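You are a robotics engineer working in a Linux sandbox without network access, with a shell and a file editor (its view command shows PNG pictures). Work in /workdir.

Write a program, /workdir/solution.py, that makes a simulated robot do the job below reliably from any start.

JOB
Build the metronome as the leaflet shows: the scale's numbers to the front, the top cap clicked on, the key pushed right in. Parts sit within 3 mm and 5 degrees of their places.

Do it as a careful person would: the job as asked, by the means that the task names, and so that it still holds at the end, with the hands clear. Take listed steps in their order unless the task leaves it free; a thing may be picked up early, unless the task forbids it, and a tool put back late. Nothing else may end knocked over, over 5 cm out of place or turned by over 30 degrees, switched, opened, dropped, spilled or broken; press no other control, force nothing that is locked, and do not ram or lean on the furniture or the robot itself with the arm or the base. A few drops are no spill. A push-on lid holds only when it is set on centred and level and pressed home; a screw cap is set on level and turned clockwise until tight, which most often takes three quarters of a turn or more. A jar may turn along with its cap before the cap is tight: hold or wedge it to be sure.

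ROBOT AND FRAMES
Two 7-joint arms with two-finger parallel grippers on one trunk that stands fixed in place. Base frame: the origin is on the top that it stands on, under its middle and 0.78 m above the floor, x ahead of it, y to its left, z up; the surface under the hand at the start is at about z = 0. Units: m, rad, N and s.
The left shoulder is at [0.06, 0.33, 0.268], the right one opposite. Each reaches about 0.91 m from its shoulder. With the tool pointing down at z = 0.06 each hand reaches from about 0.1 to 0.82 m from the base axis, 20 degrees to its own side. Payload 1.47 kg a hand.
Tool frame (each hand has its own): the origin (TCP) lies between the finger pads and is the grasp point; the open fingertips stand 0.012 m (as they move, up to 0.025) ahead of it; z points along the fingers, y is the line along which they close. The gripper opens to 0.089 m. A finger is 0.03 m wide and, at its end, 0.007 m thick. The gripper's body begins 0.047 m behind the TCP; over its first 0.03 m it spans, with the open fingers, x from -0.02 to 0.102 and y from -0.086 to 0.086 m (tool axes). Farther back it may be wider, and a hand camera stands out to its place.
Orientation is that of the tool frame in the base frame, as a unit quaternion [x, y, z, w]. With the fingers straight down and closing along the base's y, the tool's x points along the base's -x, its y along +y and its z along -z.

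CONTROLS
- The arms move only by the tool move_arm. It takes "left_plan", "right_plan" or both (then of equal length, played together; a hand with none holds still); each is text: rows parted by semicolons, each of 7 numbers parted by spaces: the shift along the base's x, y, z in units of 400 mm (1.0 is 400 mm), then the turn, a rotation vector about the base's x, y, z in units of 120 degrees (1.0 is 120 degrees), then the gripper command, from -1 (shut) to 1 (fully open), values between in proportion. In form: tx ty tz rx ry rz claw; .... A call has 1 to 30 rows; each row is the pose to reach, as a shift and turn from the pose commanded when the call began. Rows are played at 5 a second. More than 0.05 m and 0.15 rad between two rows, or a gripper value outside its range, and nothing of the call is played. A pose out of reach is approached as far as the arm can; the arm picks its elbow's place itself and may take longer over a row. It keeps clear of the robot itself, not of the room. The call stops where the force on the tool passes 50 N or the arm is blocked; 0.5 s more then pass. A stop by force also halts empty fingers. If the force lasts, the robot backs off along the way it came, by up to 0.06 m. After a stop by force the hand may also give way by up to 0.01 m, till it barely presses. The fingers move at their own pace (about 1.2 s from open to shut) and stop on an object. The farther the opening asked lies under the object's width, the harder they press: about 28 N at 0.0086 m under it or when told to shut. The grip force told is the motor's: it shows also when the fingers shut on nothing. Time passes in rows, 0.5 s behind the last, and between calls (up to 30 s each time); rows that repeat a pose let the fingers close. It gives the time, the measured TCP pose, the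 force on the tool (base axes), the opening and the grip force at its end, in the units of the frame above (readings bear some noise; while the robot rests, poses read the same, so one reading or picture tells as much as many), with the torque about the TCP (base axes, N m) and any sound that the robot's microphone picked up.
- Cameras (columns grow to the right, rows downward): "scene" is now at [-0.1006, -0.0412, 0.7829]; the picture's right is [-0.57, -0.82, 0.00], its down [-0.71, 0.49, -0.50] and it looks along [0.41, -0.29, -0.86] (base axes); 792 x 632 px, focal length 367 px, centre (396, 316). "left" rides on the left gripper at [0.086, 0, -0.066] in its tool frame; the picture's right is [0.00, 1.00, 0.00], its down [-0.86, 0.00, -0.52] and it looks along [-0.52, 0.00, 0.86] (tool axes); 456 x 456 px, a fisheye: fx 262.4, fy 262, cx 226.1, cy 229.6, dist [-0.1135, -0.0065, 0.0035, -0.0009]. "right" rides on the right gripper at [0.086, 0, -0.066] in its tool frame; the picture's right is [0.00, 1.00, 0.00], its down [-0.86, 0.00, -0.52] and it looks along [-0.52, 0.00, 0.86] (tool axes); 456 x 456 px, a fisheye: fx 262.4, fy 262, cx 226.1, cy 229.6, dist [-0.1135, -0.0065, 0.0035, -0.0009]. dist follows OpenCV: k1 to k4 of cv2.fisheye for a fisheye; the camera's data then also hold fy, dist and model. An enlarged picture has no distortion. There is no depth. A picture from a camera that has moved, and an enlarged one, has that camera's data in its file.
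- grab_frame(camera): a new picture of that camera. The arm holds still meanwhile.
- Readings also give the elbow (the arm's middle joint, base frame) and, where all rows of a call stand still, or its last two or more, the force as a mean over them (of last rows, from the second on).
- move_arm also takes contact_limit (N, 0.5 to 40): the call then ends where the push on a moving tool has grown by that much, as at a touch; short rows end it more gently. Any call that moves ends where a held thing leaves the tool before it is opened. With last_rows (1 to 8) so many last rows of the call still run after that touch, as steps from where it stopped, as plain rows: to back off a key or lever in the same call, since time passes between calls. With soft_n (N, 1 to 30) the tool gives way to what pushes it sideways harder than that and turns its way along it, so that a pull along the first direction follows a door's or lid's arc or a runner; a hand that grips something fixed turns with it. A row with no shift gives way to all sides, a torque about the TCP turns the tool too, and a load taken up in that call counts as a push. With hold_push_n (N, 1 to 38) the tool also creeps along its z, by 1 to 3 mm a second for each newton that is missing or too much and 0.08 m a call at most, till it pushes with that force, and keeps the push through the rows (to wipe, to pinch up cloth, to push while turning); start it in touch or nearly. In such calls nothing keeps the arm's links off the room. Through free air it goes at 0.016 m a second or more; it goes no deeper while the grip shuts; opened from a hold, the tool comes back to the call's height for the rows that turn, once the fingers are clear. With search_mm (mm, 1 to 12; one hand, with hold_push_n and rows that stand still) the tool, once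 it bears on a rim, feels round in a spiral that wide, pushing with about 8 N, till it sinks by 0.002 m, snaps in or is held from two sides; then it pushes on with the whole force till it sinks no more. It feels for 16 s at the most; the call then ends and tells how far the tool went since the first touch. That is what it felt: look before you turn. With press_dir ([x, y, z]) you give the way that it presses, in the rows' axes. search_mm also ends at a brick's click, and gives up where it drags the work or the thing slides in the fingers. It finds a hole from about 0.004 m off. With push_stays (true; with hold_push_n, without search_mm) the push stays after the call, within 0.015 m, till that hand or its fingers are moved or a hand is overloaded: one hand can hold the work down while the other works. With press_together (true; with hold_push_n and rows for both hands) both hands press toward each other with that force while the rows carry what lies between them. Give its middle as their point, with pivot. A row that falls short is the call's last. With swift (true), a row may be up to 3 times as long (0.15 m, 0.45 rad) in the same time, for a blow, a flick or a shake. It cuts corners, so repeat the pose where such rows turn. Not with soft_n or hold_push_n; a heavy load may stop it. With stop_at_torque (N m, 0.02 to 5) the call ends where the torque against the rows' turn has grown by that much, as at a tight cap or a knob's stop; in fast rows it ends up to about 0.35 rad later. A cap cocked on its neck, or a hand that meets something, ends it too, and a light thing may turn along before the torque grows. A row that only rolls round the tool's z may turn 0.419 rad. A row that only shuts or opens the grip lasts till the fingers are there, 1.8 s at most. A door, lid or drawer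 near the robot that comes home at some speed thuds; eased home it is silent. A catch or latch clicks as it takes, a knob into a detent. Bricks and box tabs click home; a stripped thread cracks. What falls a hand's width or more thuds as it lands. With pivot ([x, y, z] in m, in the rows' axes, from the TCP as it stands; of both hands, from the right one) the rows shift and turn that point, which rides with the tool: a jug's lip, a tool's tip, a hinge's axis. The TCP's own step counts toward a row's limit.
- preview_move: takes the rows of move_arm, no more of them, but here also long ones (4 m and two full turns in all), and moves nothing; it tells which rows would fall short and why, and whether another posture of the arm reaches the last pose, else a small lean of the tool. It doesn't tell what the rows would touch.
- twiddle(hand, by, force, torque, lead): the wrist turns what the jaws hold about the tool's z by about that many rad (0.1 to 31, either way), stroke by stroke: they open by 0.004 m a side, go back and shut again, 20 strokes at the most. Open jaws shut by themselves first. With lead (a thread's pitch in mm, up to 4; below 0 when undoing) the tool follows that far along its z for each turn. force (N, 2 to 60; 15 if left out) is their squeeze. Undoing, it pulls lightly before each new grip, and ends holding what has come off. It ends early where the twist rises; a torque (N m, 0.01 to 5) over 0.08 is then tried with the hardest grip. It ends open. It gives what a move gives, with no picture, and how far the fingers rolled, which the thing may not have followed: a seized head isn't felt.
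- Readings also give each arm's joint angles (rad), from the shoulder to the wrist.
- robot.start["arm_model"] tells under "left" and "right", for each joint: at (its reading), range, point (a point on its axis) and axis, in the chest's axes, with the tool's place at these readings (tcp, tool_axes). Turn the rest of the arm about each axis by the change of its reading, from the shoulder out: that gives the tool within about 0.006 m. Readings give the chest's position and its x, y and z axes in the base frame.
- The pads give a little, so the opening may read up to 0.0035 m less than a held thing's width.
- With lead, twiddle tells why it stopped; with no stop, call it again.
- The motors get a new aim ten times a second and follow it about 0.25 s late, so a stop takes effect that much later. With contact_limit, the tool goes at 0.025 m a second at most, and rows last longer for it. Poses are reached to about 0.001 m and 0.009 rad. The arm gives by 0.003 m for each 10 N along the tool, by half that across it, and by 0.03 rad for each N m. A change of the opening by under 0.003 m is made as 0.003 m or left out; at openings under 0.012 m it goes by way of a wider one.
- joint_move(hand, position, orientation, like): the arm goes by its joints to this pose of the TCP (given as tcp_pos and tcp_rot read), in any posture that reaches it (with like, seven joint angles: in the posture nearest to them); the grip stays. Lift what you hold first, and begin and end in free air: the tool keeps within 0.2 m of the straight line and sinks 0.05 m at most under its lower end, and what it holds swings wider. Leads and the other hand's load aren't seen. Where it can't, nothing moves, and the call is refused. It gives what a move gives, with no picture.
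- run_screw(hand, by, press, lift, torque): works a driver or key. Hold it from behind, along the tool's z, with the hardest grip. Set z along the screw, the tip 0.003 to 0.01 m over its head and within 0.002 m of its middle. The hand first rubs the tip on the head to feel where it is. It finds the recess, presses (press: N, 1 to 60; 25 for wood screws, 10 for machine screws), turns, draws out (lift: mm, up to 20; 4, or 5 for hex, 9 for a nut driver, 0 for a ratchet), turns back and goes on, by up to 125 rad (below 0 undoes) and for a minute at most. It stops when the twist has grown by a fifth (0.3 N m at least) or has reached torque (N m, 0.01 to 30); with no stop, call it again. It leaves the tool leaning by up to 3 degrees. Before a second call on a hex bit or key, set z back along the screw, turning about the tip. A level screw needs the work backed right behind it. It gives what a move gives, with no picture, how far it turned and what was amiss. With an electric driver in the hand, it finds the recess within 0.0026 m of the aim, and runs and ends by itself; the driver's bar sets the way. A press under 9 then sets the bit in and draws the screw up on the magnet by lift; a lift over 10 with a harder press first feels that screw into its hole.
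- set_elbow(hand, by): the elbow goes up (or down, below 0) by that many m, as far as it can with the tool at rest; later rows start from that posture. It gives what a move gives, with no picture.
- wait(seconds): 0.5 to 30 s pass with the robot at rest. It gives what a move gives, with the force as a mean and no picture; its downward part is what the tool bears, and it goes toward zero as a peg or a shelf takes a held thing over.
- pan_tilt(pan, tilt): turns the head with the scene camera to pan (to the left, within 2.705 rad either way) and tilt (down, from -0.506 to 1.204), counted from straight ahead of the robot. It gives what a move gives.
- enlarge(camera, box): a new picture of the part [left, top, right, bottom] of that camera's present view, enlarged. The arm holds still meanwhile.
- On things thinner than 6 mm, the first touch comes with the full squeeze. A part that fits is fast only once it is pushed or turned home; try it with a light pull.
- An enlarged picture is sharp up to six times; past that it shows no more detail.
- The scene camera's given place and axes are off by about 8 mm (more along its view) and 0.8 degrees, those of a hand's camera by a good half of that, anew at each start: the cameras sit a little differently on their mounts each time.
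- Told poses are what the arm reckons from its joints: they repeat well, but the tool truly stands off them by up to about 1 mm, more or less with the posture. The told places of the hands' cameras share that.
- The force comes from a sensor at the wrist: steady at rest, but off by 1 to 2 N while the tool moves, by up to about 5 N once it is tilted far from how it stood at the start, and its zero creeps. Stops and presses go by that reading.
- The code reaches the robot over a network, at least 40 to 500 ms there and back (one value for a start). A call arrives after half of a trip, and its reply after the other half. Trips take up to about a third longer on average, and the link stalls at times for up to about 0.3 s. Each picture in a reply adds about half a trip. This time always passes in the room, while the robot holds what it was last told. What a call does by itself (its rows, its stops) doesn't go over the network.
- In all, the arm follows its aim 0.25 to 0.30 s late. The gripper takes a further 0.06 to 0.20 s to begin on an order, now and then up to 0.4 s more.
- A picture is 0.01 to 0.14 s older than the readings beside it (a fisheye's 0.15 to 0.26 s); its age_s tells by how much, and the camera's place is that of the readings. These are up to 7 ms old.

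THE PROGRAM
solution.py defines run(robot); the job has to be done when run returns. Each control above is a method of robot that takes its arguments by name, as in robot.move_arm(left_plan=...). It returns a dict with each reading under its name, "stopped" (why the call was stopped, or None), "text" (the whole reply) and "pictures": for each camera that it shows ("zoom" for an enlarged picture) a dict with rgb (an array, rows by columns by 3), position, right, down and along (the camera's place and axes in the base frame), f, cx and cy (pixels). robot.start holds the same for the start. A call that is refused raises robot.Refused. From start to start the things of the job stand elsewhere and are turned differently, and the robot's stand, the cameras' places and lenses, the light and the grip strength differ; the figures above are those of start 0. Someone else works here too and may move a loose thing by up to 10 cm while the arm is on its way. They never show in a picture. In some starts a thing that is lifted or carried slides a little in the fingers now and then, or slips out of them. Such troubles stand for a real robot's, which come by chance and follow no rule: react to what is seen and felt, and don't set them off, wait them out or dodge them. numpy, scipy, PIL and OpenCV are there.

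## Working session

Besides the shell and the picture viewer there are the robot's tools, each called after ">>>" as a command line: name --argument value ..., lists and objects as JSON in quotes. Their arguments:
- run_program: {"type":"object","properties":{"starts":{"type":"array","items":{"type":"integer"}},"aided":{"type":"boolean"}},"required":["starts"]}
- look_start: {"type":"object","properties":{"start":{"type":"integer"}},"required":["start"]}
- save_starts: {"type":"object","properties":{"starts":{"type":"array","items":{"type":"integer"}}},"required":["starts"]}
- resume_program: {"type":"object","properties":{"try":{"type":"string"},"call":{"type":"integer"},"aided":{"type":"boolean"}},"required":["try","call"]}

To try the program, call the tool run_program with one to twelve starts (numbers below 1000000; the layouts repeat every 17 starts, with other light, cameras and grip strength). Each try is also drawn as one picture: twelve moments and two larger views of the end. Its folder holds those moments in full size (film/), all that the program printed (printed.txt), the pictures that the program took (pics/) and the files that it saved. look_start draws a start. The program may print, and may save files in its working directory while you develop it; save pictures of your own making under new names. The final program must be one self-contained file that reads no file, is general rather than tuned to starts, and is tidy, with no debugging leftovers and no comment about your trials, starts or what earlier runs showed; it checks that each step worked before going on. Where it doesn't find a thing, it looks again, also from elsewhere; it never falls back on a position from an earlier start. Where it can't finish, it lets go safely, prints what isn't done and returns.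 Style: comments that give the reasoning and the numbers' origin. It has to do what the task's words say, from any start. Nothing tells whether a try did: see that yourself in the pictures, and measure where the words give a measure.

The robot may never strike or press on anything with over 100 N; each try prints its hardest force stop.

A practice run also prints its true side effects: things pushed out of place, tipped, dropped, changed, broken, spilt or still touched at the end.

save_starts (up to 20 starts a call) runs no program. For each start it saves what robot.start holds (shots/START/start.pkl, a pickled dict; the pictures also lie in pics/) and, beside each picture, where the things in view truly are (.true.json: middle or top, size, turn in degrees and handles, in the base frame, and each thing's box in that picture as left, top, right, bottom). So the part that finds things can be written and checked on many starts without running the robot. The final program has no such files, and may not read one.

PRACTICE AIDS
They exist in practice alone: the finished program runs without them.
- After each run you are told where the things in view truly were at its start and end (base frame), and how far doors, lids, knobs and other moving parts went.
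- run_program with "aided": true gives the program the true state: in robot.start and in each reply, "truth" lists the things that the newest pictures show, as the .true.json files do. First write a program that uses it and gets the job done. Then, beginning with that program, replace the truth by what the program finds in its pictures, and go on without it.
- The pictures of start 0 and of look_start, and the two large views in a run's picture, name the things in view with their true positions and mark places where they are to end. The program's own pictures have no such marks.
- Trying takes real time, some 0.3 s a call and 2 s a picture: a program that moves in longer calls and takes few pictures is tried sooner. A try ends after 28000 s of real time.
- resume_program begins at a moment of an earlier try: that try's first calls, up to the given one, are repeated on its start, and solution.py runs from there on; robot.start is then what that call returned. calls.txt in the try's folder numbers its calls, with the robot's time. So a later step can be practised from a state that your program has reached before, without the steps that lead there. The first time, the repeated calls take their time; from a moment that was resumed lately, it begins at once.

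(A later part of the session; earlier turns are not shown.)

```bash
cd /workdir && cat src/a_geom.py src/b_arm.py src/c_shape.py src/d_parts.py
```

```text
"""Builds the metronome in the leaflet's order with the right arm.

Every part is described by its edges. The hand camera is first calibrated on
the plinth; after that a part is found by fitting its edges to pictures, is
looked at again in the fingers, and is steered onto its seat by what one and
the same picture shows of both. It is lowered under a force limit, and its
place is measured once more after the hand has let go.

Poses are 4 x 4 matrices in the base frame; units are m, rad and N.
"""
from functools import lru_cache

import cv2
import numpy as np
from scipy.optimize import least_squares
from scipy.spatial import ConvexHull
from scipy.spatial.transform import Rotation

MM = 0.001
DEG = np.pi / 180
inv = np.linalg.inv
norm = np.linalg.norm


class Trouble(Exception):
    """A step did not go as it should; it may be tried again."""


# ------------------------------------------------------------------ geometry

def shift(x=0.0, y=0.0, z=0.0):
    pose = np.eye(4)
    pose[:3, 3] = x, y, z
    return pose


def turn(x=0.0, y=0.0, z=0.0):
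    """The pose that turns by the rotation vector (x, y, z)."""
    pose = np.eye(4)
    pose[:3, :3] = cv2.Rodrigues(np.array([x, y, z], float))[0]
    return pose


def nudge(six):
    """The pose for three shifts and three turns."""
    pose = turn(*six[3:])
    pose[:3, 3] = six[:3]
    return pose


def place_of(pose):
    return pose[:3, 3].copy()


def turn_of(pose):
    return Rotation.from_matrix(pose[:3, :3]).as_rotvec()


def moved_to(pose, place):
    pose = pose.copy()
    pose[:3, 3] = place
    return pose


def at_height(pose, z):
    return moved_to(pose, (pose[0, 3], pose[1, 3], z))


def apply(pose, points):
    return np.asarray(points) @ pose[:3, :3].T + pose[:3, 3]


def unit(vectors):
    return vectors / np.maximum(norm(vectors, axis=-1, keepdims=True), 1e-12)


def wrap(angle, period=2 * np.pi, middle=0.0):
    """The angle, changed by whole periods to lie nearest to middle."""
    return (angle - middle + period / 2) % period - period / 2 + middle


def yaw_of(pose):
    """Heading of the x axis, read off the y axis, which a lean leaves level."""
    side = np.sign(pose[2, 2])
    return np.arctan2(-side * pose[0, 1], side * pose[1, 1])


def tilt_of(pose):
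    return np.arccos(np.clip(pose[2, 2], -1, 1))


def hand_pose(place, yaw, lean=0.0):
    """Fingers down, with the camera on the side that yaw points to.

    A lean above zero tips the fingers toward the camera's side, so that the
    camera looks more steeply down.
    """
    return shift(*place) @ turn(z=yaw) @ turn(x=np.pi) @ turn(y=lean)


# ----------------------------------------------------------------------- arm

FULL_OPENING = 0.089
ROW_SHIFT, ROW_TURN = 0.4, 120 * DEG        # the units of a row


def finger_reach(opening):
    """How far the fingertips stand ahead of the TCP at this opening.

    The fingers swing on 55 mm links, which stand straight at an opening of
    18 mm: that gives the stated 12 mm when open and 25 mm at the most.
    """
    return np.sqrt(0.055 ** 2 - (opening / 2 - 0.009) ** 2) - 0.030


def rows_between(start, goal, step=0.035, swing=0.0):
    """Evenly spaced poses up to goal. swing tells about how far the yaw changes."""
    swing = wrap(yaw_of(goal) - yaw_of(start), middle=swing)
    tip = turn_of(inv(turn(z=swing) @ start) @ goal)
    way = place_of(goal) - place_of(start)
    # A row may turn by 0.15 rad at the most.
    count = int(np.ceil(max(norm(way) / step, (abs(swing) + norm(tip)) / 0.14, 1)))
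    return [moved_to(turn(z=swing * share) @ start @ turn(*tip * share),
                     place_of(start) + way * share)
            for share in np.arange(1, count + 1) / count]


class Arm:
    """One arm: turns absolute poses into rows and keeps the last readings."""

    def __init__(self, robot, side):
        self.robot, self.side = robot, side
        self.model = robot.start["arm_model"][side]
        self.heard = ""
        self.read(robot.start)
        self.aim = self.pose
        self.asked = FULL_OPENING

    def read(self, reply):
        self.reply = reply
        self.heard += reply.get("heard") or ""
        self.pose = shift(*reply[self.side + "_tcp_pos"])
        self.pose[:3, :3] = Rotation.from_quat(reply[self.side + "_tcp_rot"]).as_matrix()
        self.force = np.array(reply[self.side + "_force"])
        self.opening = reply[self.side + "_opening"]
        self.joints = np.array(reply[self.side + "_joint angles"])

    def wound_yaw(self):
        """The hand's yaw, counted on past a half turn as the wrist is wound.

        With the last joint at zero the camera faces away from the shoulder.
        """
        outward = place_of(self.pose) - self.model["point"][0]
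        middle = np.arctan2(outward[1], outward[0]) + self.model["axis"][6][2] * self.joints[6]
        return wrap(yaw_of(self.aim), middle=middle)

    def play(self, poses, **options):
        """Plays the poses as rows. Returns why they stopped, or None."""
        poses = list(poses)
        while poses:
            rows, last = [], None
            while poses and len(rows) < 30:
                spin = turn_of(poses[0] @ inv(self.aim))
                if norm(spin) > 2.9:        # a rotation vector flips at a half turn
                    break
                last = poses.pop(0)
                step = place_of(last) - place_of(self.aim)
                row = [*step / ROW_SHIFT, *spin / ROW_TURN, 2 * self.asked / FULL_OPENING - 1]
                rows.append(" ".join("%.6f" % number for number in row))
            try:
                self.read(self.robot.move_arm(**{self.side + "_plan": "; ".join(rows)}, **options))
            except self.robot.Refused as refusal:
                return "refused: %s" % refusal
            # Well past the stated accuracy and the arm's give under the present force.
            slack = 5 * MM + 0.6 * MM * norm(self.force)
            short = ("out of reach" in self.reply["text"]
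                     or norm(place_of(last) - place_of(self.pose)) > slack)
            if "lies on the row's line" in (self.reply["stopped"] or ""):
                way = unit(place_of(last) - place_of(self.aim))
                self.aim = shift(*way * (way @ (place_of(self.pose) - place_of(last)))) @ last
                return self.reply["stopped"]
            if self.reply["stopped"] or short:
                self.aim = self.pose
                return self.reply["stopped"] or "fell short"
            self.aim = last
        return None

    def move(self, goal, step=0.035, rest=0, **options):
        """Goes straight to goal and stays there for rest rows."""
        return self.play(rows_between(self.aim, goal, step) + [goal] * rest, **options)

    def trim(self):
        """In free air, takes the aim half way to the measured pose.

        Rows count from the robot's own aim, which a stop changes by an untold mm or two.
        """
        off = inv(self.aim) @ self.pose
        self.aim = self.aim @ nudge(np.r_[place_of(off), turn_of(off)] / 2)

    def flipped(self):
        """Whether the upper arm has rolled over on passing upright, which leaves its joints near their ends."""
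        return self.joints[1] > 0 and abs(self.joints[2]) > np.pi / 2

    def flip_back(self):
        """Takes up the posture of the start again, with the tool where it is."""
        try:
            self.read(self.robot.joint_move(
                hand=self.side, position=self.reply[self.side + "_tcp_pos"],
                orientation=self.reply[self.side + "_tcp_rot"],
                like=[*self.robot.start[self.side + "_joint angles"][:6], self.joints[6]]))
        except self.robot.Refused as refusal:
            print("The arm keeps its posture: %s" % refusal)
        self.aim = self.pose

    def set_opening(self, opening):
        """Sets the opening that the next rows ask for."""
        self.asked = min(opening, FULL_OPENING)

    def grip(self, opening):
        self.set_opening(opening)
        return self.play([self.aim] * 3)


# -------------------------------------------------------------------- shapes

def rectangle(xs, ys, z):
    return [(xs[0], ys[0], z), (xs[1], ys[0], z), (xs[1], ys[1], z), (xs[0], ys[1], z)]


class Shape:
    """A thing's edges, as points with tangents, and the solids that hide them.

    It is built in mm and kept in m.
    """

    def __init__(self, spacing=2.0):
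        self.spacing = spacing
        self.edges, self.barrels, self.solids, self.bounds = [], [], [], []
        self.corners = np.zeros((0, 3))

    def line(self, start, end):
        start, end = np.array(start, float), np.array(end, float)
        # A long edge errs as a whole, so it must not outweigh the short ones by much.
        count = int(np.clip(norm(end - start) / self.spacing, 8, 22))
        points = np.linspace(start, end, count + 2)[1:-1]
        self.edges.append(np.c_[points * MM, np.tile(unit(end - start), (len(points), 1))])
        return self

    def loop(self, corners):
        for index, corner in enumerate(corners):
            self.line(corners[index - 1], corner)
        return self

    def circle(self, centre, radius, axis):
        first = unit(np.cross(axis, np.roll(axis, 1)))
        angles = np.linspace(0, 2 * np.pi, max(int(7 * radius / self.spacing), 20), endpoint=False)
        spokes = np.outer(np.cos(angles), first) + np.outer(np.sin(angles), np.cross(axis, first))
        return np.c_[(centre + radius * spokes) * MM, np.cross(axis, spokes)]

    def ring(self, centre, radius):
        self.edges.append(self.circle(centre, radius, (0, 0, 1)))
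        return self

    def solid(self, corners):
        corners = np.array(corners) * MM
        self.corners = np.vstack([self.corners, corners])
        self.bounds.append((corners.min(axis=0), corners.max(axis=0)))
        self.solids.append(np.unique(ConvexHull(corners).equations.round(7), axis=0))
        return self

    def frustum(self, foot, top, with_foot=False):
        for low, high in zip(foot, top):
            self.line(low, high)
        if with_foot:
            self.loop(foot)
        return self.loop(top).solid(foot + top)

    def block(self, xs, ys, zs, with_foot=False):
        return self.frustum(rectangle(xs, ys, zs[0]), rectangle(xs, ys, zs[1]), with_foot)

    def screen(self, xs, ys, zs):
        """A block that only hides."""
        return self.solid(rectangle(xs, ys, zs[0]) + rectangle(xs, ys, zs[1]))

    def barrel(self, start, end, radius):
        """A cylinder; its two outlines depend on where it is seen from."""
        axis = self.line(start, end).edges.pop()
        self.barrels.append((axis, radius * MM))
        rims = [self.circle(centre, radius, axis[0, 3:])[:, :3] for centre in (start, end)]
        return self.solid(np.vstack(rims) / MM)

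    def hides(self, points, eye):
        """Which points a solid hides from the eye (both in the shape's frame)."""
        hidden = np.zeros(len(points), bool)
        for planes in self.solids:
            # The solid is shrunk a little, so that it does not hide its own edges.
            outside = points @ planes[:, :3].T + planes[:, 3] + 0.15 * MM
            rate = (eye - points) @ planes[:, :3].T + 1e-12
            crossing = -outside / rate
            enter = np.where(rate < 0, crossing, 0).max(axis=1)
            leave = np.where(rate > 0, crossing, 1).min(axis=1)
            hidden |= np.maximum(enter, 0) < np.minimum(leave, 1)
        return hidden

    def outline(self, eye):
        """The edge points that the eye sees, each with its tangent."""
        edges = list(self.edges)
        for axis, radius in self.barrels:
            aside = np.c_[radius * unit(np.cross(axis[:, 3:], eye - axis[:, :3])), 0 * axis[:, 3:]]
            edges += [axis + aside, axis - aside]
        edges = np.vstack(edges)
        return edges[~self.hides(edges[:, :3], eye)]

    def points(self):
        edges = self.edges + [axis for axis, _ in self.barrels]
        return np.vstack([self.corners] + [edge[:, :3] for edge in edges])

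    def gap(self, points, enough):
        """How far the nearest of the points is from the shape, up to enough."""
        for planes, (low, high) in zip(self.solids, self.bounds):
            near = points[((points > low - enough) & (points < high + enough)).all(axis=1)]
            if len(near):
                enough = min(enough, (planes[:, :3] @ near.T + planes[:, 3:]).max(axis=0).min())
        return enough


# The kit's measures, in mm, come from calibrated close-ups of the parts. Each
# part's frame has its origin under its middle (the key's on its axis) and is
# turned as in the finished metronome: x to the back, y to the left, z up. The
# board's frame is the plinth's, on top of the mat.

def plinth_shape():
    shape = Shape(3.0).block((-59.8, 59.8), (-59.8, 59.8), (0.5, 15.9), with_foot=True)
    for y in (-1, 1):
        shape.ring((14, 16 * y, 30), 1.7).barrel((14, 16 * y, 16), (14, 16 * y, 28), 3)
        for x in (-1, 1):
            shape.loop(rectangle((39 * x, 45 * x), (39 * y, 45 * y), 21))
            shape.screen((39 * x, 45 * x), (39 * y, 45 * y), (16, 21))
    for x in (-83.5, 83.5):                 # the mat's borders beside the plinth
        shape.line((x, -110, 0), (x, 110, 0))
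    return shape


def movement_shape():
    shape = Shape().block((-26, 26), (-24, 24), (0, 13.9))
    shape.block((-10, 6), (-24, 24), (14, 27.9)).block((-10, 6), (-12.9, 12.9), (28, 39.9))
    shape.loop(rectangle((-4.5, 0.4), (-9.6, 9.6), 40))
    shape.ring((16, -16, 13.9), 3.5).ring((16, 16, 13.9), 3.5)
    shape.ring((-18, 0, 39.7), 6).ring((-18, 0, 39.7), 2.6)
    return shape.barrel((-18, 0, 14), (-18, 0, 39.5), 6)


def scale_shape():
    return Shape().block((-1.9, 1.9), (-8.9, 8.9), (0.1, 149.9), with_foot=True)


def rod_shape():
    shape = Shape(1.0).barrel((0, 0, 0), (0, 0, 85), 2.2).barrel((0, 0, 89), (0, 0, 153), 2.2)
    shape.barrel((0, 0, 85), (0, 0, 89), 5).ring((0, 0, 85.1), 5).ring((0, 0, 89), 5)
    return shape.ring((0, 0, 155), 1).ring((0, 0, 2), 2.2)


def weight_shape():
    shape = Shape().barrel((0, 0, 0), (0, 0, 16), 10.5)
    return shape.ring((0, 0, 16), 10.45).ring((0, 0, 15.9), 2.9).ring((0, 0, 0), 10.45)


def case_shape():
    foot, top = rectangle((-54, 54), (-54, 54), 0), rectangle((-37.3, 11.3), (-24, 24), 184)
    shape = Shape(4.0).frustum(foot, top, with_foot=True)
    shape.loop(rectangle((-31.3, 5.3), (-18.1, 18.1), 184))
    shape.loop([(-50.8, 42.2, 36), (-50.8, -42.2, 36), (-38.1, -19.3, 176), (-38.1, 19.3, 176)])
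    return shape.loop([(-11, -49.2, 30), (3, -49.2, 30), (3, -51.4, 16), (-11, -51.4, 16)])


def cap_shape():
    shape = Shape().block((-26, 26), (-25.7, 25.7), (3.6, 10.2), with_foot=True)
    shape.screen((-17, 17), (-17, 17), (0, 3.6))
    return shape.ring((0, 0, 24.5), 8.7).barrel((0, 0, 20), (0, 0, 24.5), 8.7)


def key_shape():
    shape = Shape().block((-1.8, 1.8), (-36, -19), (-11.8, 11.8), with_foot=True)
    return shape.barrel((0, -19, 0), (0, 34, 0), 2.5).line((-1, 36, 0), (1, 36, 0))


def fittings_shape():
    """What is fixed on the board besides the plinth: the parts' holders."""
    shape = Shape().screen((36, 58), (118.6, 150.6), (0, 20))
    shape.barrel((41, 204, 0), (41, 204, 31), 11)
    for x in (-54.3, -41.7):
        for y in (-295.5, -267.5):
            shape.screen((x - 3, x + 3), (y - 3, y + 3), (0, 15))
    return shape


def surroundings_shape():
    """Where the hand may not go, in the board's frame."""
    # The leaflet leans back from just behind the board.
    shape = Shape().solid(rectangle((90, 300), (-215, 215), -8) + rectangle((90, 300), (-215, 215), 48)
                          + rectangle((280, 300), (-215, 215), 305))
    # Other gear stands behind the board, under a shelf.
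    shape.screen((125, 500), (-700, 700), (-8, 125)).screen((235, 500), (-700, 700), (-8, 800))
    # The left hand watches from high off the board's left end.
    shape.screen((-130, 80), (470, 800), (400, 800))
    # A lamp's shade hangs over the board's left end.
    return shape.barrel((131, 320, 295), (131, 320, 460), 78)


def hand_shape(opening):
    """What the gripper hides of a picture, in the tool's frame."""
    shape = Shape().screen((-30, 30), (-70, 70), (-100, -43))
    half, tip = opening / 2 / MM, finger_reach(opening) / MM
    for side in (-1, 1):
        inner = side * (half - 0.8)
        shape.screen((-16, 16), (inner, side * (half + 8)), (tip - 20, tip + 1))
        shape.screen((-16, 16), (inner, side * (half + 14)), (tip - 45, tip - 6))
        shape.screen((-16, 16), (inner, side * (half + 40)), (-50, tip - 36))
    return shape


@lru_cache(maxsize=64)
def hand_skin(opening):
    """Points on the hand's surface, in the tool's frame, for keeping it clear."""
    half, tip = opening / 2 / MM, finger_reach(opening) / MM
    boxes = [((-26, 26), (-60, 60), (-80, -47), 7),         # body
             ((-37, 37), (-63, 63), (-150, -80), 8),
             ((-58, -33), (-18, 18), (-125, -75), 8),       # cable socket
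             ((70, 103), (-17, 17), (-86, -48), 7),         # camera
             ((37, 80), (-6, 6), (-120, -75), 8)]           # its bracket
    for side in (-1, 1):
        boxes += [((-15, 15), (side * half, side * (half + 7)), (tip - 10, tip), 4),
                  ((-15, 15), (side * half, side * (half + 12)), (tip - 36, tip - 10), 5),
                  ((-16, 16), (side * half, side * (half + 24)), (tip - 55, tip - 36), 7),
                  ((-16, 16), (side * half, side * (half + 43)), (-77, tip - 55), 7)]
    points = [[(42 * np.cos(angle), 42 * np.sin(angle), z)  # wrist
               for angle in np.arange(0, 360, 20) * DEG for z in range(-290, -150, 15)]]
    for *spans, spacing in boxes:
        axes = [np.linspace(a, b, int(np.ceil(abs(b - a) / spacing)) + 1) for a, b in spans]
        grid = np.stack(np.meshgrid(*axes), axis=-1).reshape(-1, 3)
        points.append(grid[(grid[:, :, None] == np.array(spans)).any(axis=(1, 2))])
    return np.vstack(points) * MM


class Grip:
    """A way to hold a part: the tool's pose in its frame, and the width there.

    The fingertips reach to the point tips, with their middle aside of it by
    slide along the tool's x. They open by spare more than the width, and enough
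    for a thin part to lean. Lengths in mm, angles in degrees.
    """

    def __init__(self, tips, width, yaw, lean, slide, spare):
        self.width, self.kind = width * MM, (tips, lean, slide)
        self.opening = max(width + spare, 22) * MM
        self.makeshift = spare < 8          # only for getting a part out of a tight spot
        self.pose = (hand_pose(np.array(tips) * MM, yaw * DEG, lean * DEG)
                     @ shift(x=slide * MM, z=-finger_reach(self.width)))


def grips_at(tips, width, yaws, leans=(0,), slides=(0,), spare=8):
    return [Grip(tips, width, yaw, lean, slide, spare)
            for lean in leans for slide in slides for yaw in yaws]


def spins(count):
    return [turn(z=2 * np.pi * index / count) for index in range(count)]


class Part:
    """One part of the kit and what is known of where it is. Lengths in mm.

    base: the part that it goes on; seat: its place in that part's frame.
    way, depth: the direction in which it goes in, and how far from the mouth.
    nose: its point that meets the mouth first; hover: how far off it is lined up, and how turned.
    grips: the ways to hold it, the surest first.
    play: how its pose may differ from the seat (three shifts, three turns).
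    twins: the turns that leave it looking the same.
    look_alikes: the yaws that only a close look tells apart.
    holder: its place on the board, if it comes in a holder.
    sides: the two yaws from which it is checked.
    """

    def __init__(self, name, shape, base=None, seat=(0, 0, 0), depth=0, grips=(),
                 hover=(0, 0, 10, 0), way=(0, 0, -1), nose=(0, 0, 0),
                 play=(1.5, 1.5, 0.3, 0.2, 0.2, 1), twins=1, look_alikes=(0,), holder=None,
                 sides=(120, -120)):
        self.name, self.shape, self.base = name, shape, base
        self.seat = shift(*np.array(seat) * MM)
        self.way, self.depth = np.array(way), depth * MM
        self.nose, self.hover = np.array(nose) * MM, shift(*np.array(hover[:3]) * MM) @ turn(z=hover[3] * DEG)
        self.slim = name in ("scale", "rod", "weight")      # measured from the side as well
        self.grips, self.play, self.twins, self.sides = grips, play, spins(twins), sides
        for index, grip in enumerate(grips):
            grip.rank = np.log1p(sum(other.kind != grip.kind for other in grips[:index]))
        self.look_alikes = [turn(z=yaw * DEG) for yaw in look_alikes]
        self.holder = holder and shift(*np.array(holder) * MM)
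        self.middle = (shape.corners.min(axis=0) + shape.corners.max(axis=0)) / 2
        self.size = np.ptp(shape.corners, axis=0).max()
        self.pose = None
        self.fitted, self.tries, self.presses = base is None, 0, 0

    def goal(self, short=0.0):
        """Its pose when it is that far short of its seat."""
        return self.base.pose @ self.seat @ shift(*-short * self.way)

    def corners(self):
        return apply(self.pose, self.shape.corners)

    def left_to_go(self):
        return (self.nose - apply(inv(self.goal()) @ self.pose, self.nose)) @ self.way

    def misfit(self, point):
        """How far the part is off its seat: the distance at a point of it, and the angle."""
        off = inv(self.goal()) @ self.pose
        return norm(apply(off, point) - point), min(norm(turn_of(off @ twin)) for twin in self.twins)

    def at_seat(self):
        """Whether it is past the mouth of its seat, so that it only needs pressing or setting right."""
        distance, angle = self.misfit(self.nose)
        return distance < np.clip(self.depth - 4 * MM, 3 * MM, 12 * MM) and angle < 10 * DEG

    def in_place(self):
        """The job's 3 mm and 5 degrees, less the error of measuring them."""
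        distance, angle = self.misfit(self.nose if self.name == "rod" else self.middle)
        if self.name == "key":              # its hole holds it sideways
            distance = self.left_to_go()
        return distance < 2.6 * MM and angle < 4.5 * DEG


def make_kit():
    """The parts in the leaflet's order."""
    plinth = Part("plinth", plinth_shape())
    movement = Part(
        "movement", movement_shape(), plinth, seat=(-2, 0, 16), depth=14, nose=(16, 0, 0),
        grips=grips_at((-2, 0, 9), 48, (0, 180), (-6, 6, -15, 15, -25, 25))
        + grips_at((-9, 0, 20), 30, (-90, 90), (0, -6, -12, 12))
        + grips_at((-2, 0, 31), 26, (0, 180), (0, -6, 6), (0, -7, 7))
        + grips_at((0, 0, 6), 52, (-90, 90), (0, -6, -12, 12), (0, -9, 9)))
    scale = Part(
        "scale", scale_shape(), movement, seat=(-2, 0, 28), depth=12, holder=(47, 134.5, 0),
        play=(1.5, 1.5, 0.3, 2, 2, 2), hover=(0, 0, 22, -45),
        grips=grips_at((0, 0, 112), 4, (-90, 90), spare=28) + grips_at((0, 0, 125), 18, (0,), slides=(9,)))
    rod = Part(
        "rod", rod_shape(), movement, seat=(-18, 0, 14), depth=26, holder=(41.5, 204.6, 0),
        play=(1.5, 1.5, 0.3, 2, 2, 0), twins=24, hover=(0, 22, 10, 0),
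        grips=grips_at((0, 0, 114), 4.5, (0,), slides=(-7, -10)))
    weight = Part(
        "weight", weight_shape(), rod, seat=(0, 0, 89), depth=66, twins=24,
        hover=(0, 0, 25, 0),
        grips=grips_at((0, 0, 8), 21, (0,), (0, 8, 16), (-7,))
        + grips_at((0, 0, 10), 21, (0,), (0, -15, 15, -30, 30), (0, -7, 7))
        + grips_at((0, 0, 12.3), 21, (0,), spare=3.5))
    case = Part(
        "case", case_shape(), plinth, seat=(0, 0, 16), depth=178, play=(2, 2, 0.3, 0.2, 0.2, 2),
        grips=grips_at((-7, 0, 163), 55, (0, 180), (0, -10, 10)))
    cap = Part(
        "cap", cap_shape(), case, seat=(-13, 0, 181), depth=3, hover=(0, 0, 25, 0),
        twins=2, look_alikes=(0, 90),
        grips=grips_at((0, 0, 13), 18, range(-180, 180, 15))
        + grips_at((0, 0, 17), 18, range(-180, 180, 15), (-20, 20)))
    key = Part(
        "key", key_shape(), plinth, seat=(-4, -43, 38.5), depth=17, holder=(-48.6, -290.6, 14),
        way=(0, 1, 0), nose=(0, 36, 0), hover=(0, -40, 0, 0), play=(1.5, 3, 0.5, 1, 5, 2),
        sides=(-130, -70), grips=grips_at((0, -25, 1), 4, (90,), (45,)))
    return [plinth, movement, scale, rod, weight, case, cap, key]


BOARD_TOP = 8 * MM
```

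```bash
cd /workdir && cat src/e_vision.py src/f_camera.py
```

```text
# -------------------------------------------------------------------- vision

def camera_pose(picture):
    pose = shift(*picture["position"])
    axes = np.array([picture["right"], picture["down"], picture["along"]]).T
    pose[:3, :3] = Rotation.from_matrix(axes).as_matrix()
    return pose


def sample(image, pixels):
    pixels = pixels.astype(np.float32)
    return cv2.remap(image, pixels[..., 0], pixels[..., 1], cv2.INTER_LINEAR,
                     borderMode=cv2.BORDER_REPLICATE)


class View:
    """An enlarged picture, with the tool's pose and the camera's mount on it."""

    def __init__(self, picture, tool, mount, arms):
        self.rgb, self.focal = picture["rgb"], picture["f"]
        self.centre = np.array([picture["cx"], picture["cy"]]) - 0.5
        self.tool, self.mount = tool, mount
        self.hands = [(hand_shape(arm.opening), arm.pose) for arm in arms]
        # The root brings edges in the shade up to those in the light.
        self.image = cv2.GaussianBlur(np.sqrt((self.rgb.astype(np.float32) + 4) / 259), (0, 0), 0.8)

    @property
    def camera(self):
        return self.tool @ self.mount

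    def project(self, points):
        local = apply(inv(self.camera), points)
        return self.focal * local[..., :2] / np.maximum(local[..., 2:], 1e-6) + self.centre

    def shows(self, points, screens=()):
        pixels = self.project(points)
        shown = ((pixels > 4) & (pixels < np.array(self.rgb.shape[1::-1]) - 5)).all(axis=1)
        for shape, pose in [*self.hands, *screens]:
            back = inv(pose)
            shown[shown] = ~shape.hides(apply(back, points[shown]), place_of(back @ self.camera))
        return shown

    def edges(self, shape, pose, screens=()):
        """The shape's edge points that this picture would show."""
        edges = shape.outline(place_of(inv(pose) @ self.camera))
        return edges[self.shows(apply(pose, edges[:, :3]), screens)]

    def match(self, shape, pose, reach, screens=()):
        """Seeks an edge in the picture within reach of each seen edge point."""
        edges = self.edges(shape, pose, screens)
        return Matches(self, edges, pose, reach) if len(edges) > 3 else None


class Matches:
    """For edge points of a shape, the lines in a picture that they belong on."""

    def __init__(self, view, edges, pose, reach):
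        self.view, self.points = view, edges[:, :3]
        pixels = view.project(apply(pose, self.points))
        along = unit(view.project(apply(pose, self.points + 0.1 * MM * edges[:, 3:])) - pixels)
        self.normals = along[:, ::-1] * (1, -1)
        depth = apply(inv(view.camera) @ pose, self.points)[:, 2]
        self.pixel = depth / view.focal                 # a pixel's size at each point
        span = np.maximum(reach / self.pixel, 2.0)[:, None]
        steps = np.arange(-np.ceil(span.max()) - 2, np.ceil(span.max()) + 3)
        across = pixels[:, None] + steps[None, :, None] * self.normals[:, None]
        # Averaging along the edge takes out the grain.
        strips = [sample(view.image, across + side * along[:, None])
                  for side in np.linspace(-3, 3, 5)]
        slope = norm(np.gradient(np.mean(strips, axis=0), axis=1), axis=2)
        before, here, after = slope[:, :-2], slope[:, 1:-1], slope[:, 2:]
        steps = steps[1:-1]
        peaks = (here >= before) & (here > after) & (np.abs(steps) <= span)
        best = (peaks * here * np.exp(-(steps / span) ** 2)).argmax(axis=1)
        pick = np.arange(len(best)), best
        bend = np.maximum(2 * here[pick] - before[pick] - after[pick], 1e-9)
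        offset = steps[best] + np.clip((after[pick] - before[pick]) / (2 * bend), -0.5, 0.5)
        self.targets = pixels + offset[:, None] * self.normals
        # An edge counts as far as it stands out from the grain and runs the right way.
        strength = (peaks * here)[pick] ** 2
        lengthwise = (norm(strips[-1] - strips[0], axis=2)[:, 1:-1][pick] / 6) ** 2
        self.trust = strength / (strength + 8 * lengthwise + 0.008 ** 2)

    def misses(self, pose):
        """How far each point lies off its line, in m at the thing."""
        pixels = self.view.project(apply(pose, self.points))
        return ((pixels - self.targets) * self.normals).sum(axis=1) * self.pixel


def fit(arrange, spreads, start, reaches=(3, 2, 1.2, 0.8, 0.8)):
    """Finds the numbers that lay shapes on the edges in pictures.

    arrange(numbers) gives a list of (view, shape, pose, screens). spreads tells
    how far from zero each number is expected, and reaches how far edges are
    sought in each round, in mm; start is the first guess, in spreads. Returns the
    numbers and the share of the edge points that lie on an edge in the end.
    """
    scaled = start

    def misses(scaled):
        return np.concatenate([found.misses(item[2]) for found, item
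                               in zip(matches, arrange(scaled * spreads)) if found])

    for reach in reaches:
        matches = [view.match(shape, pose, reach * MM, screens)
                   for view, shape, pose, screens in arrange(scaled * spreads)]
        if not any(matches):
            return scaled * spreads, 0.0
        trust = np.concatenate([found.trust for found in matches if found])
        # An edge is known to half a pixel, and its bevel adds a fifth of a mm.
        noise = np.hypot(np.concatenate([found.pixel for found in matches if found]) / 2, 0.2 * MM)
        miss = misses(scaled)
        slopes = np.stack([(misses(scaled + step) - miss) / 0.01
                           for step in 0.01 * np.eye(len(scaled))], axis=1)
        change = np.zeros(len(scaled))
        for _ in range(4):
            scale = np.maximum(noise, reach * MM / 3)
            weights = trust / (1 + ((miss + slopes @ change) / scale) ** 2)
            # Neighbours on an edge err alike: about ten count as one.
            weighted = slopes.T * weights / (10 * scale ** 2)
            change = -np.linalg.solve(weighted @ slopes + np.eye(len(scaled)),
                                      weighted @ miss + scaled)
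        scaled = scaled + change
    return scaled * spreads, np.mean(trust * np.exp(-(misses(scaled) / (2.5 * noise)) ** 2))


def directions(image):
    """For each pixel, which way an edge runs there and how clearly.

    A direction is given by its doubled angle, which is the same for light on
    dark and dark on light.
    """
    dy, dx = np.gradient(image, axis=(0, 1))
    doubled = np.dstack([(dy * dy - dx * dx).sum(axis=2), (-2 * dx * dy).sum(axis=2)])
    return doubled / ((dx * dx + dy * dy).sum(axis=2, keepdims=True) + 0.02 ** 2)


def doubled(tangents):
    angle = 2 * np.arctan2(tangents[..., 1], tangents[..., 0])
    return np.stack([np.cos(angle), np.sin(angle)], axis=-1)


def guesses(views, shape, pose, spreads, screens, about, count):
    """The likeliest of many random changes to a pose, in spreads.

    The best of a first lot, judged on blurred pictures, are scattered once more.
    """
    seen = [(view, view.edges(shape, pose, screens)) for view in views[:2] if count]
    seen = [(view, edges[::len(edges) // 120 + 1]) for view, edges in seen if len(edges)]
    if not seen:
        return []

    def placed(points, changes):
        turns = Rotation.from_rotvec((changes * spreads)[:, 3:]).as_matrix()
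        points = apply(inv(about) @ pose, points) @ turns.transpose(0, 2, 1)
        return apply(about, points + (changes * spreads)[:, None, :3])

    def ranked(changes, blur):
        score = 0
        for view, edges in seen:
            pixels = view.project(placed(edges[:, :3], changes))
            tangents = view.project(placed(edges[:, :3] + MM * edges[:, 3:], changes)) - pixels
            width = max(blur * view.focal / norm(place_of(about) - place_of(view.camera)), 1.0)
            field = sample(cv2.GaussianBlur(directions(view.image), (0, 0), width), pixels)
            score = score + (field * doubled(tangents)).sum(axis=(1, 2))
        return changes[np.argsort(-score)]

    chance = np.random.default_rng(0)
    changes = ranked(chance.normal(0, 1.3, (2500, 6)), 1.3 * MM)[:100]
    changes = ranked(np.repeat(changes, 15, axis=0) + chance.normal(0, 0.2, (1500, 6)), 0.7 * MM)
    points, chosen = placed(seen[0][1][:, :3], changes), []
    while len(changes) and len(chosen) < count:
        chosen.append(changes[0])
        apart = np.abs(points - points[0]).max(axis=(1, 2)) > 3 * MM
        changes, points = changes[apart], points[apart]
    return chosen


def fit_pose(views, shape, pose, spreads, screens=(), about=None, tries=0):
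    """Refines a pose, from itself and from so many tries further off.

    spreads are three shifts (mm) and three turns (degrees) in the frame about, by
    default the shape's own. Returns the pose and its share of edges found.
    """
    about = pose if about is None else about
    within = inv(about) @ pose
    spreads = np.array(spreads) * np.repeat([MM, DEG], 3)

    def arrange(six):
        return [(view, shape, about @ nudge(six) @ within, screens) for view in views]

    starts = [np.zeros(6)] + guesses(views, shape, pose, spreads, screens, about, tries)
    # Of two fits that are about as good, the nearer one is the likelier.
    numbers, share = max((fit(arrange, spreads, start) for start in starts),
                         key=lambda result: result[1] - 0.01 * norm(result[0] / (spreads + 1e-9)))
    return about @ nudge(numbers) @ within, share


def sweep(view, shape, middle, half_size, yaws, count):
    """The likeliest poses of an upright shape in a level area around middle.

    The picture is laid flat at each height where the shape has level edges.
    There the edges look the same wherever the shape stands, so that one
    correlation tries all places.
    """
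    cell = max(1.2 * norm(place_of(view.camera) - middle) / view.focal, 0.7 * MM)
    margin = int(norm(shape.points()[:, :2], axis=1).max() / cell) + 3
    xs, ys = (np.arange(-int(half / cell) - margin, int(half / cell) + margin + 1) * cell
              for half in half_size)
    grid = np.stack(np.meshgrid(xs, ys, 0.0), axis=-1).reshape(-1, 3) + middle
    fields = {}

    def field(height):
        if height not in fields:
            pixels = view.project(grid + (0, 0, height)).reshape(len(ys), len(xs), 2)
            inside = ((pixels > 1) & (pixels < np.array(view.rgb.shape[1::-1]) - 2)).all(axis=2)
            fields[height] = directions(sample(view.image, pixels)) * inside[..., None]
        return fields[height]

    found = []
    for yaw in yaws:
        edges = shape.outline(apply(turn(z=-yaw), place_of(view.camera) - middle))
        edges = edges[np.abs(edges[:, 5]) < 0.01]
        cells = np.round(apply(turn(z=yaw), edges[:, :3])[:, :2] / cell).astype(int) + margin
        angles = doubled(apply(turn(z=yaw), edges[:, 3:]))
        heights = edges[:, 2].round(3)
        score = 0
        for height in np.unique(heights):
            on = heights == height
            stamp = np.zeros((2 * margin + 1, 2 * margin + 1, 2), np.float32)
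            np.add.at(stamp, (cells[on, 1], cells[on, 0]), angles[on])
            score = score + cv2.matchTemplate(field(height), stamp, cv2.TM_CCORR) / len(edges)
        score = cv2.GaussianBlur(score, (0, 0), 0.7)
        rows, columns = np.nonzero(score == cv2.dilate(score, np.ones((9, 9))))
        for index in np.argsort(-score[rows, columns])[:count]:
            row, column = rows[index], columns[index]
            place = middle + np.array([xs[column + margin], ys[row + margin], 0])
            found.append((score[row, column], shift(*place) @ turn(z=yaw)))
    poses = []
    for _, pose in sorted(found, key=lambda item: -item[0]):
        if all(norm(place_of(pose) - place_of(other)) > 4 * MM
               or abs(wrap(yaw_of(pose) - yaw_of(other))) > 20 * DEG for other in poses):
            poses.append(pose)
            if len(poses) == count:
                break
    return poses


class Camera:
    """The camera on a hand. The other hand may be in its view, too."""

    def __init__(self, robot, arm, *other):
        self.robot, self.arm, self.arms = robot, arm, (arm, *other)
        self.lens = robot.start["pictures"][arm.side]
        self.told_mount = inv(arm.pose) @ camera_pose(self.lens)
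        self.mount = self.told_mount

    def look(self, points, margin=0.0):
        """An enlarged picture that holds the points, with a margin round them."""
        lens = self.lens
        local = apply(inv(self.arm.pose @ self.mount), points)
        angle = np.minimum(np.arccos(unit(local)[:, 2]), 1.1)
        radius = angle * np.polyval([*lens["dist"][::-1], 1], angle ** 2)
        pixels = lens["f"] * radius[:, None] * unit(local[:, :2]) + (lens["cx"], lens["cy"])
        size = np.array(lens["rgb"].shape[1::-1])
        extra = lens["f"] * margin / norm(local, axis=1).mean()
        low, high = pixels.min(axis=0) - extra, pixels.max(axis=0) + extra
        # No smaller than a sixth, past which nothing is gained, and off the fisheye's rim.
        middle = np.clip((low + high) / 2, size / 7, size * 6 / 7)
        low = np.maximum(np.minimum(low, middle - size / 12), size / 20)
        high = np.minimum(np.maximum(high, middle + size / 12), size * 19 / 20)
        box = [int(round(number)) for number in (*low, *high)]
        picture = self.robot.enlarge(camera=self.arm.side, box=box)["pictures"]["zoom"]
        # The picture's data give the tool's pose more finely than the readings do.
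        tool = camera_pose(picture) @ inv(self.told_mount)
        return View(picture, tool, self.mount, self.arms)

    def calibrate(self, sightings, points):
        """Finds the mount with which all sightings of one fixed thing agree.

        Each sighting is a view and the pose at which it showed the thing.
        Returns the thing's true pose and the worst view's miss in pixels.
        """
        targets = [view.project(apply(pose, points)) for view, pose in sightings]
        first, mount = sightings[0][1], self.mount
        level = shift(first[0, 3], first[1, 3], BOARD_TOP) @ turn(z=yaw_of(first))
        # The mount's stated error; the thing is level on the board as far as the arm is true.
        spreads = np.array([4 * MM] * 3 + [0.5 * DEG] * 3 + [20 * MM, 20 * MM, 0.4 * MM]
                           + [0.15 * DEG, 0.15 * DEG, 3 * DEG])

        def misses(scaled):
            numbers, parts = scaled * spreads, []
            for (view, _), target in zip(sightings, targets):
                view.mount = self.mount = mount @ nudge(numbers[:6])
                parts.append(view.project(apply(level @ nudge(numbers[6:]), points)) - target)
            return np.array(parts)

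        scaled = least_squares(lambda scaled: np.r_[misses(scaled).ravel(), scaled],
                               np.zeros(12), loss="soft_l1").x
        return level @ nudge((scaled * spreads)[6:]), norm(misses(scaled), axis=2).mean(axis=1).max()
```

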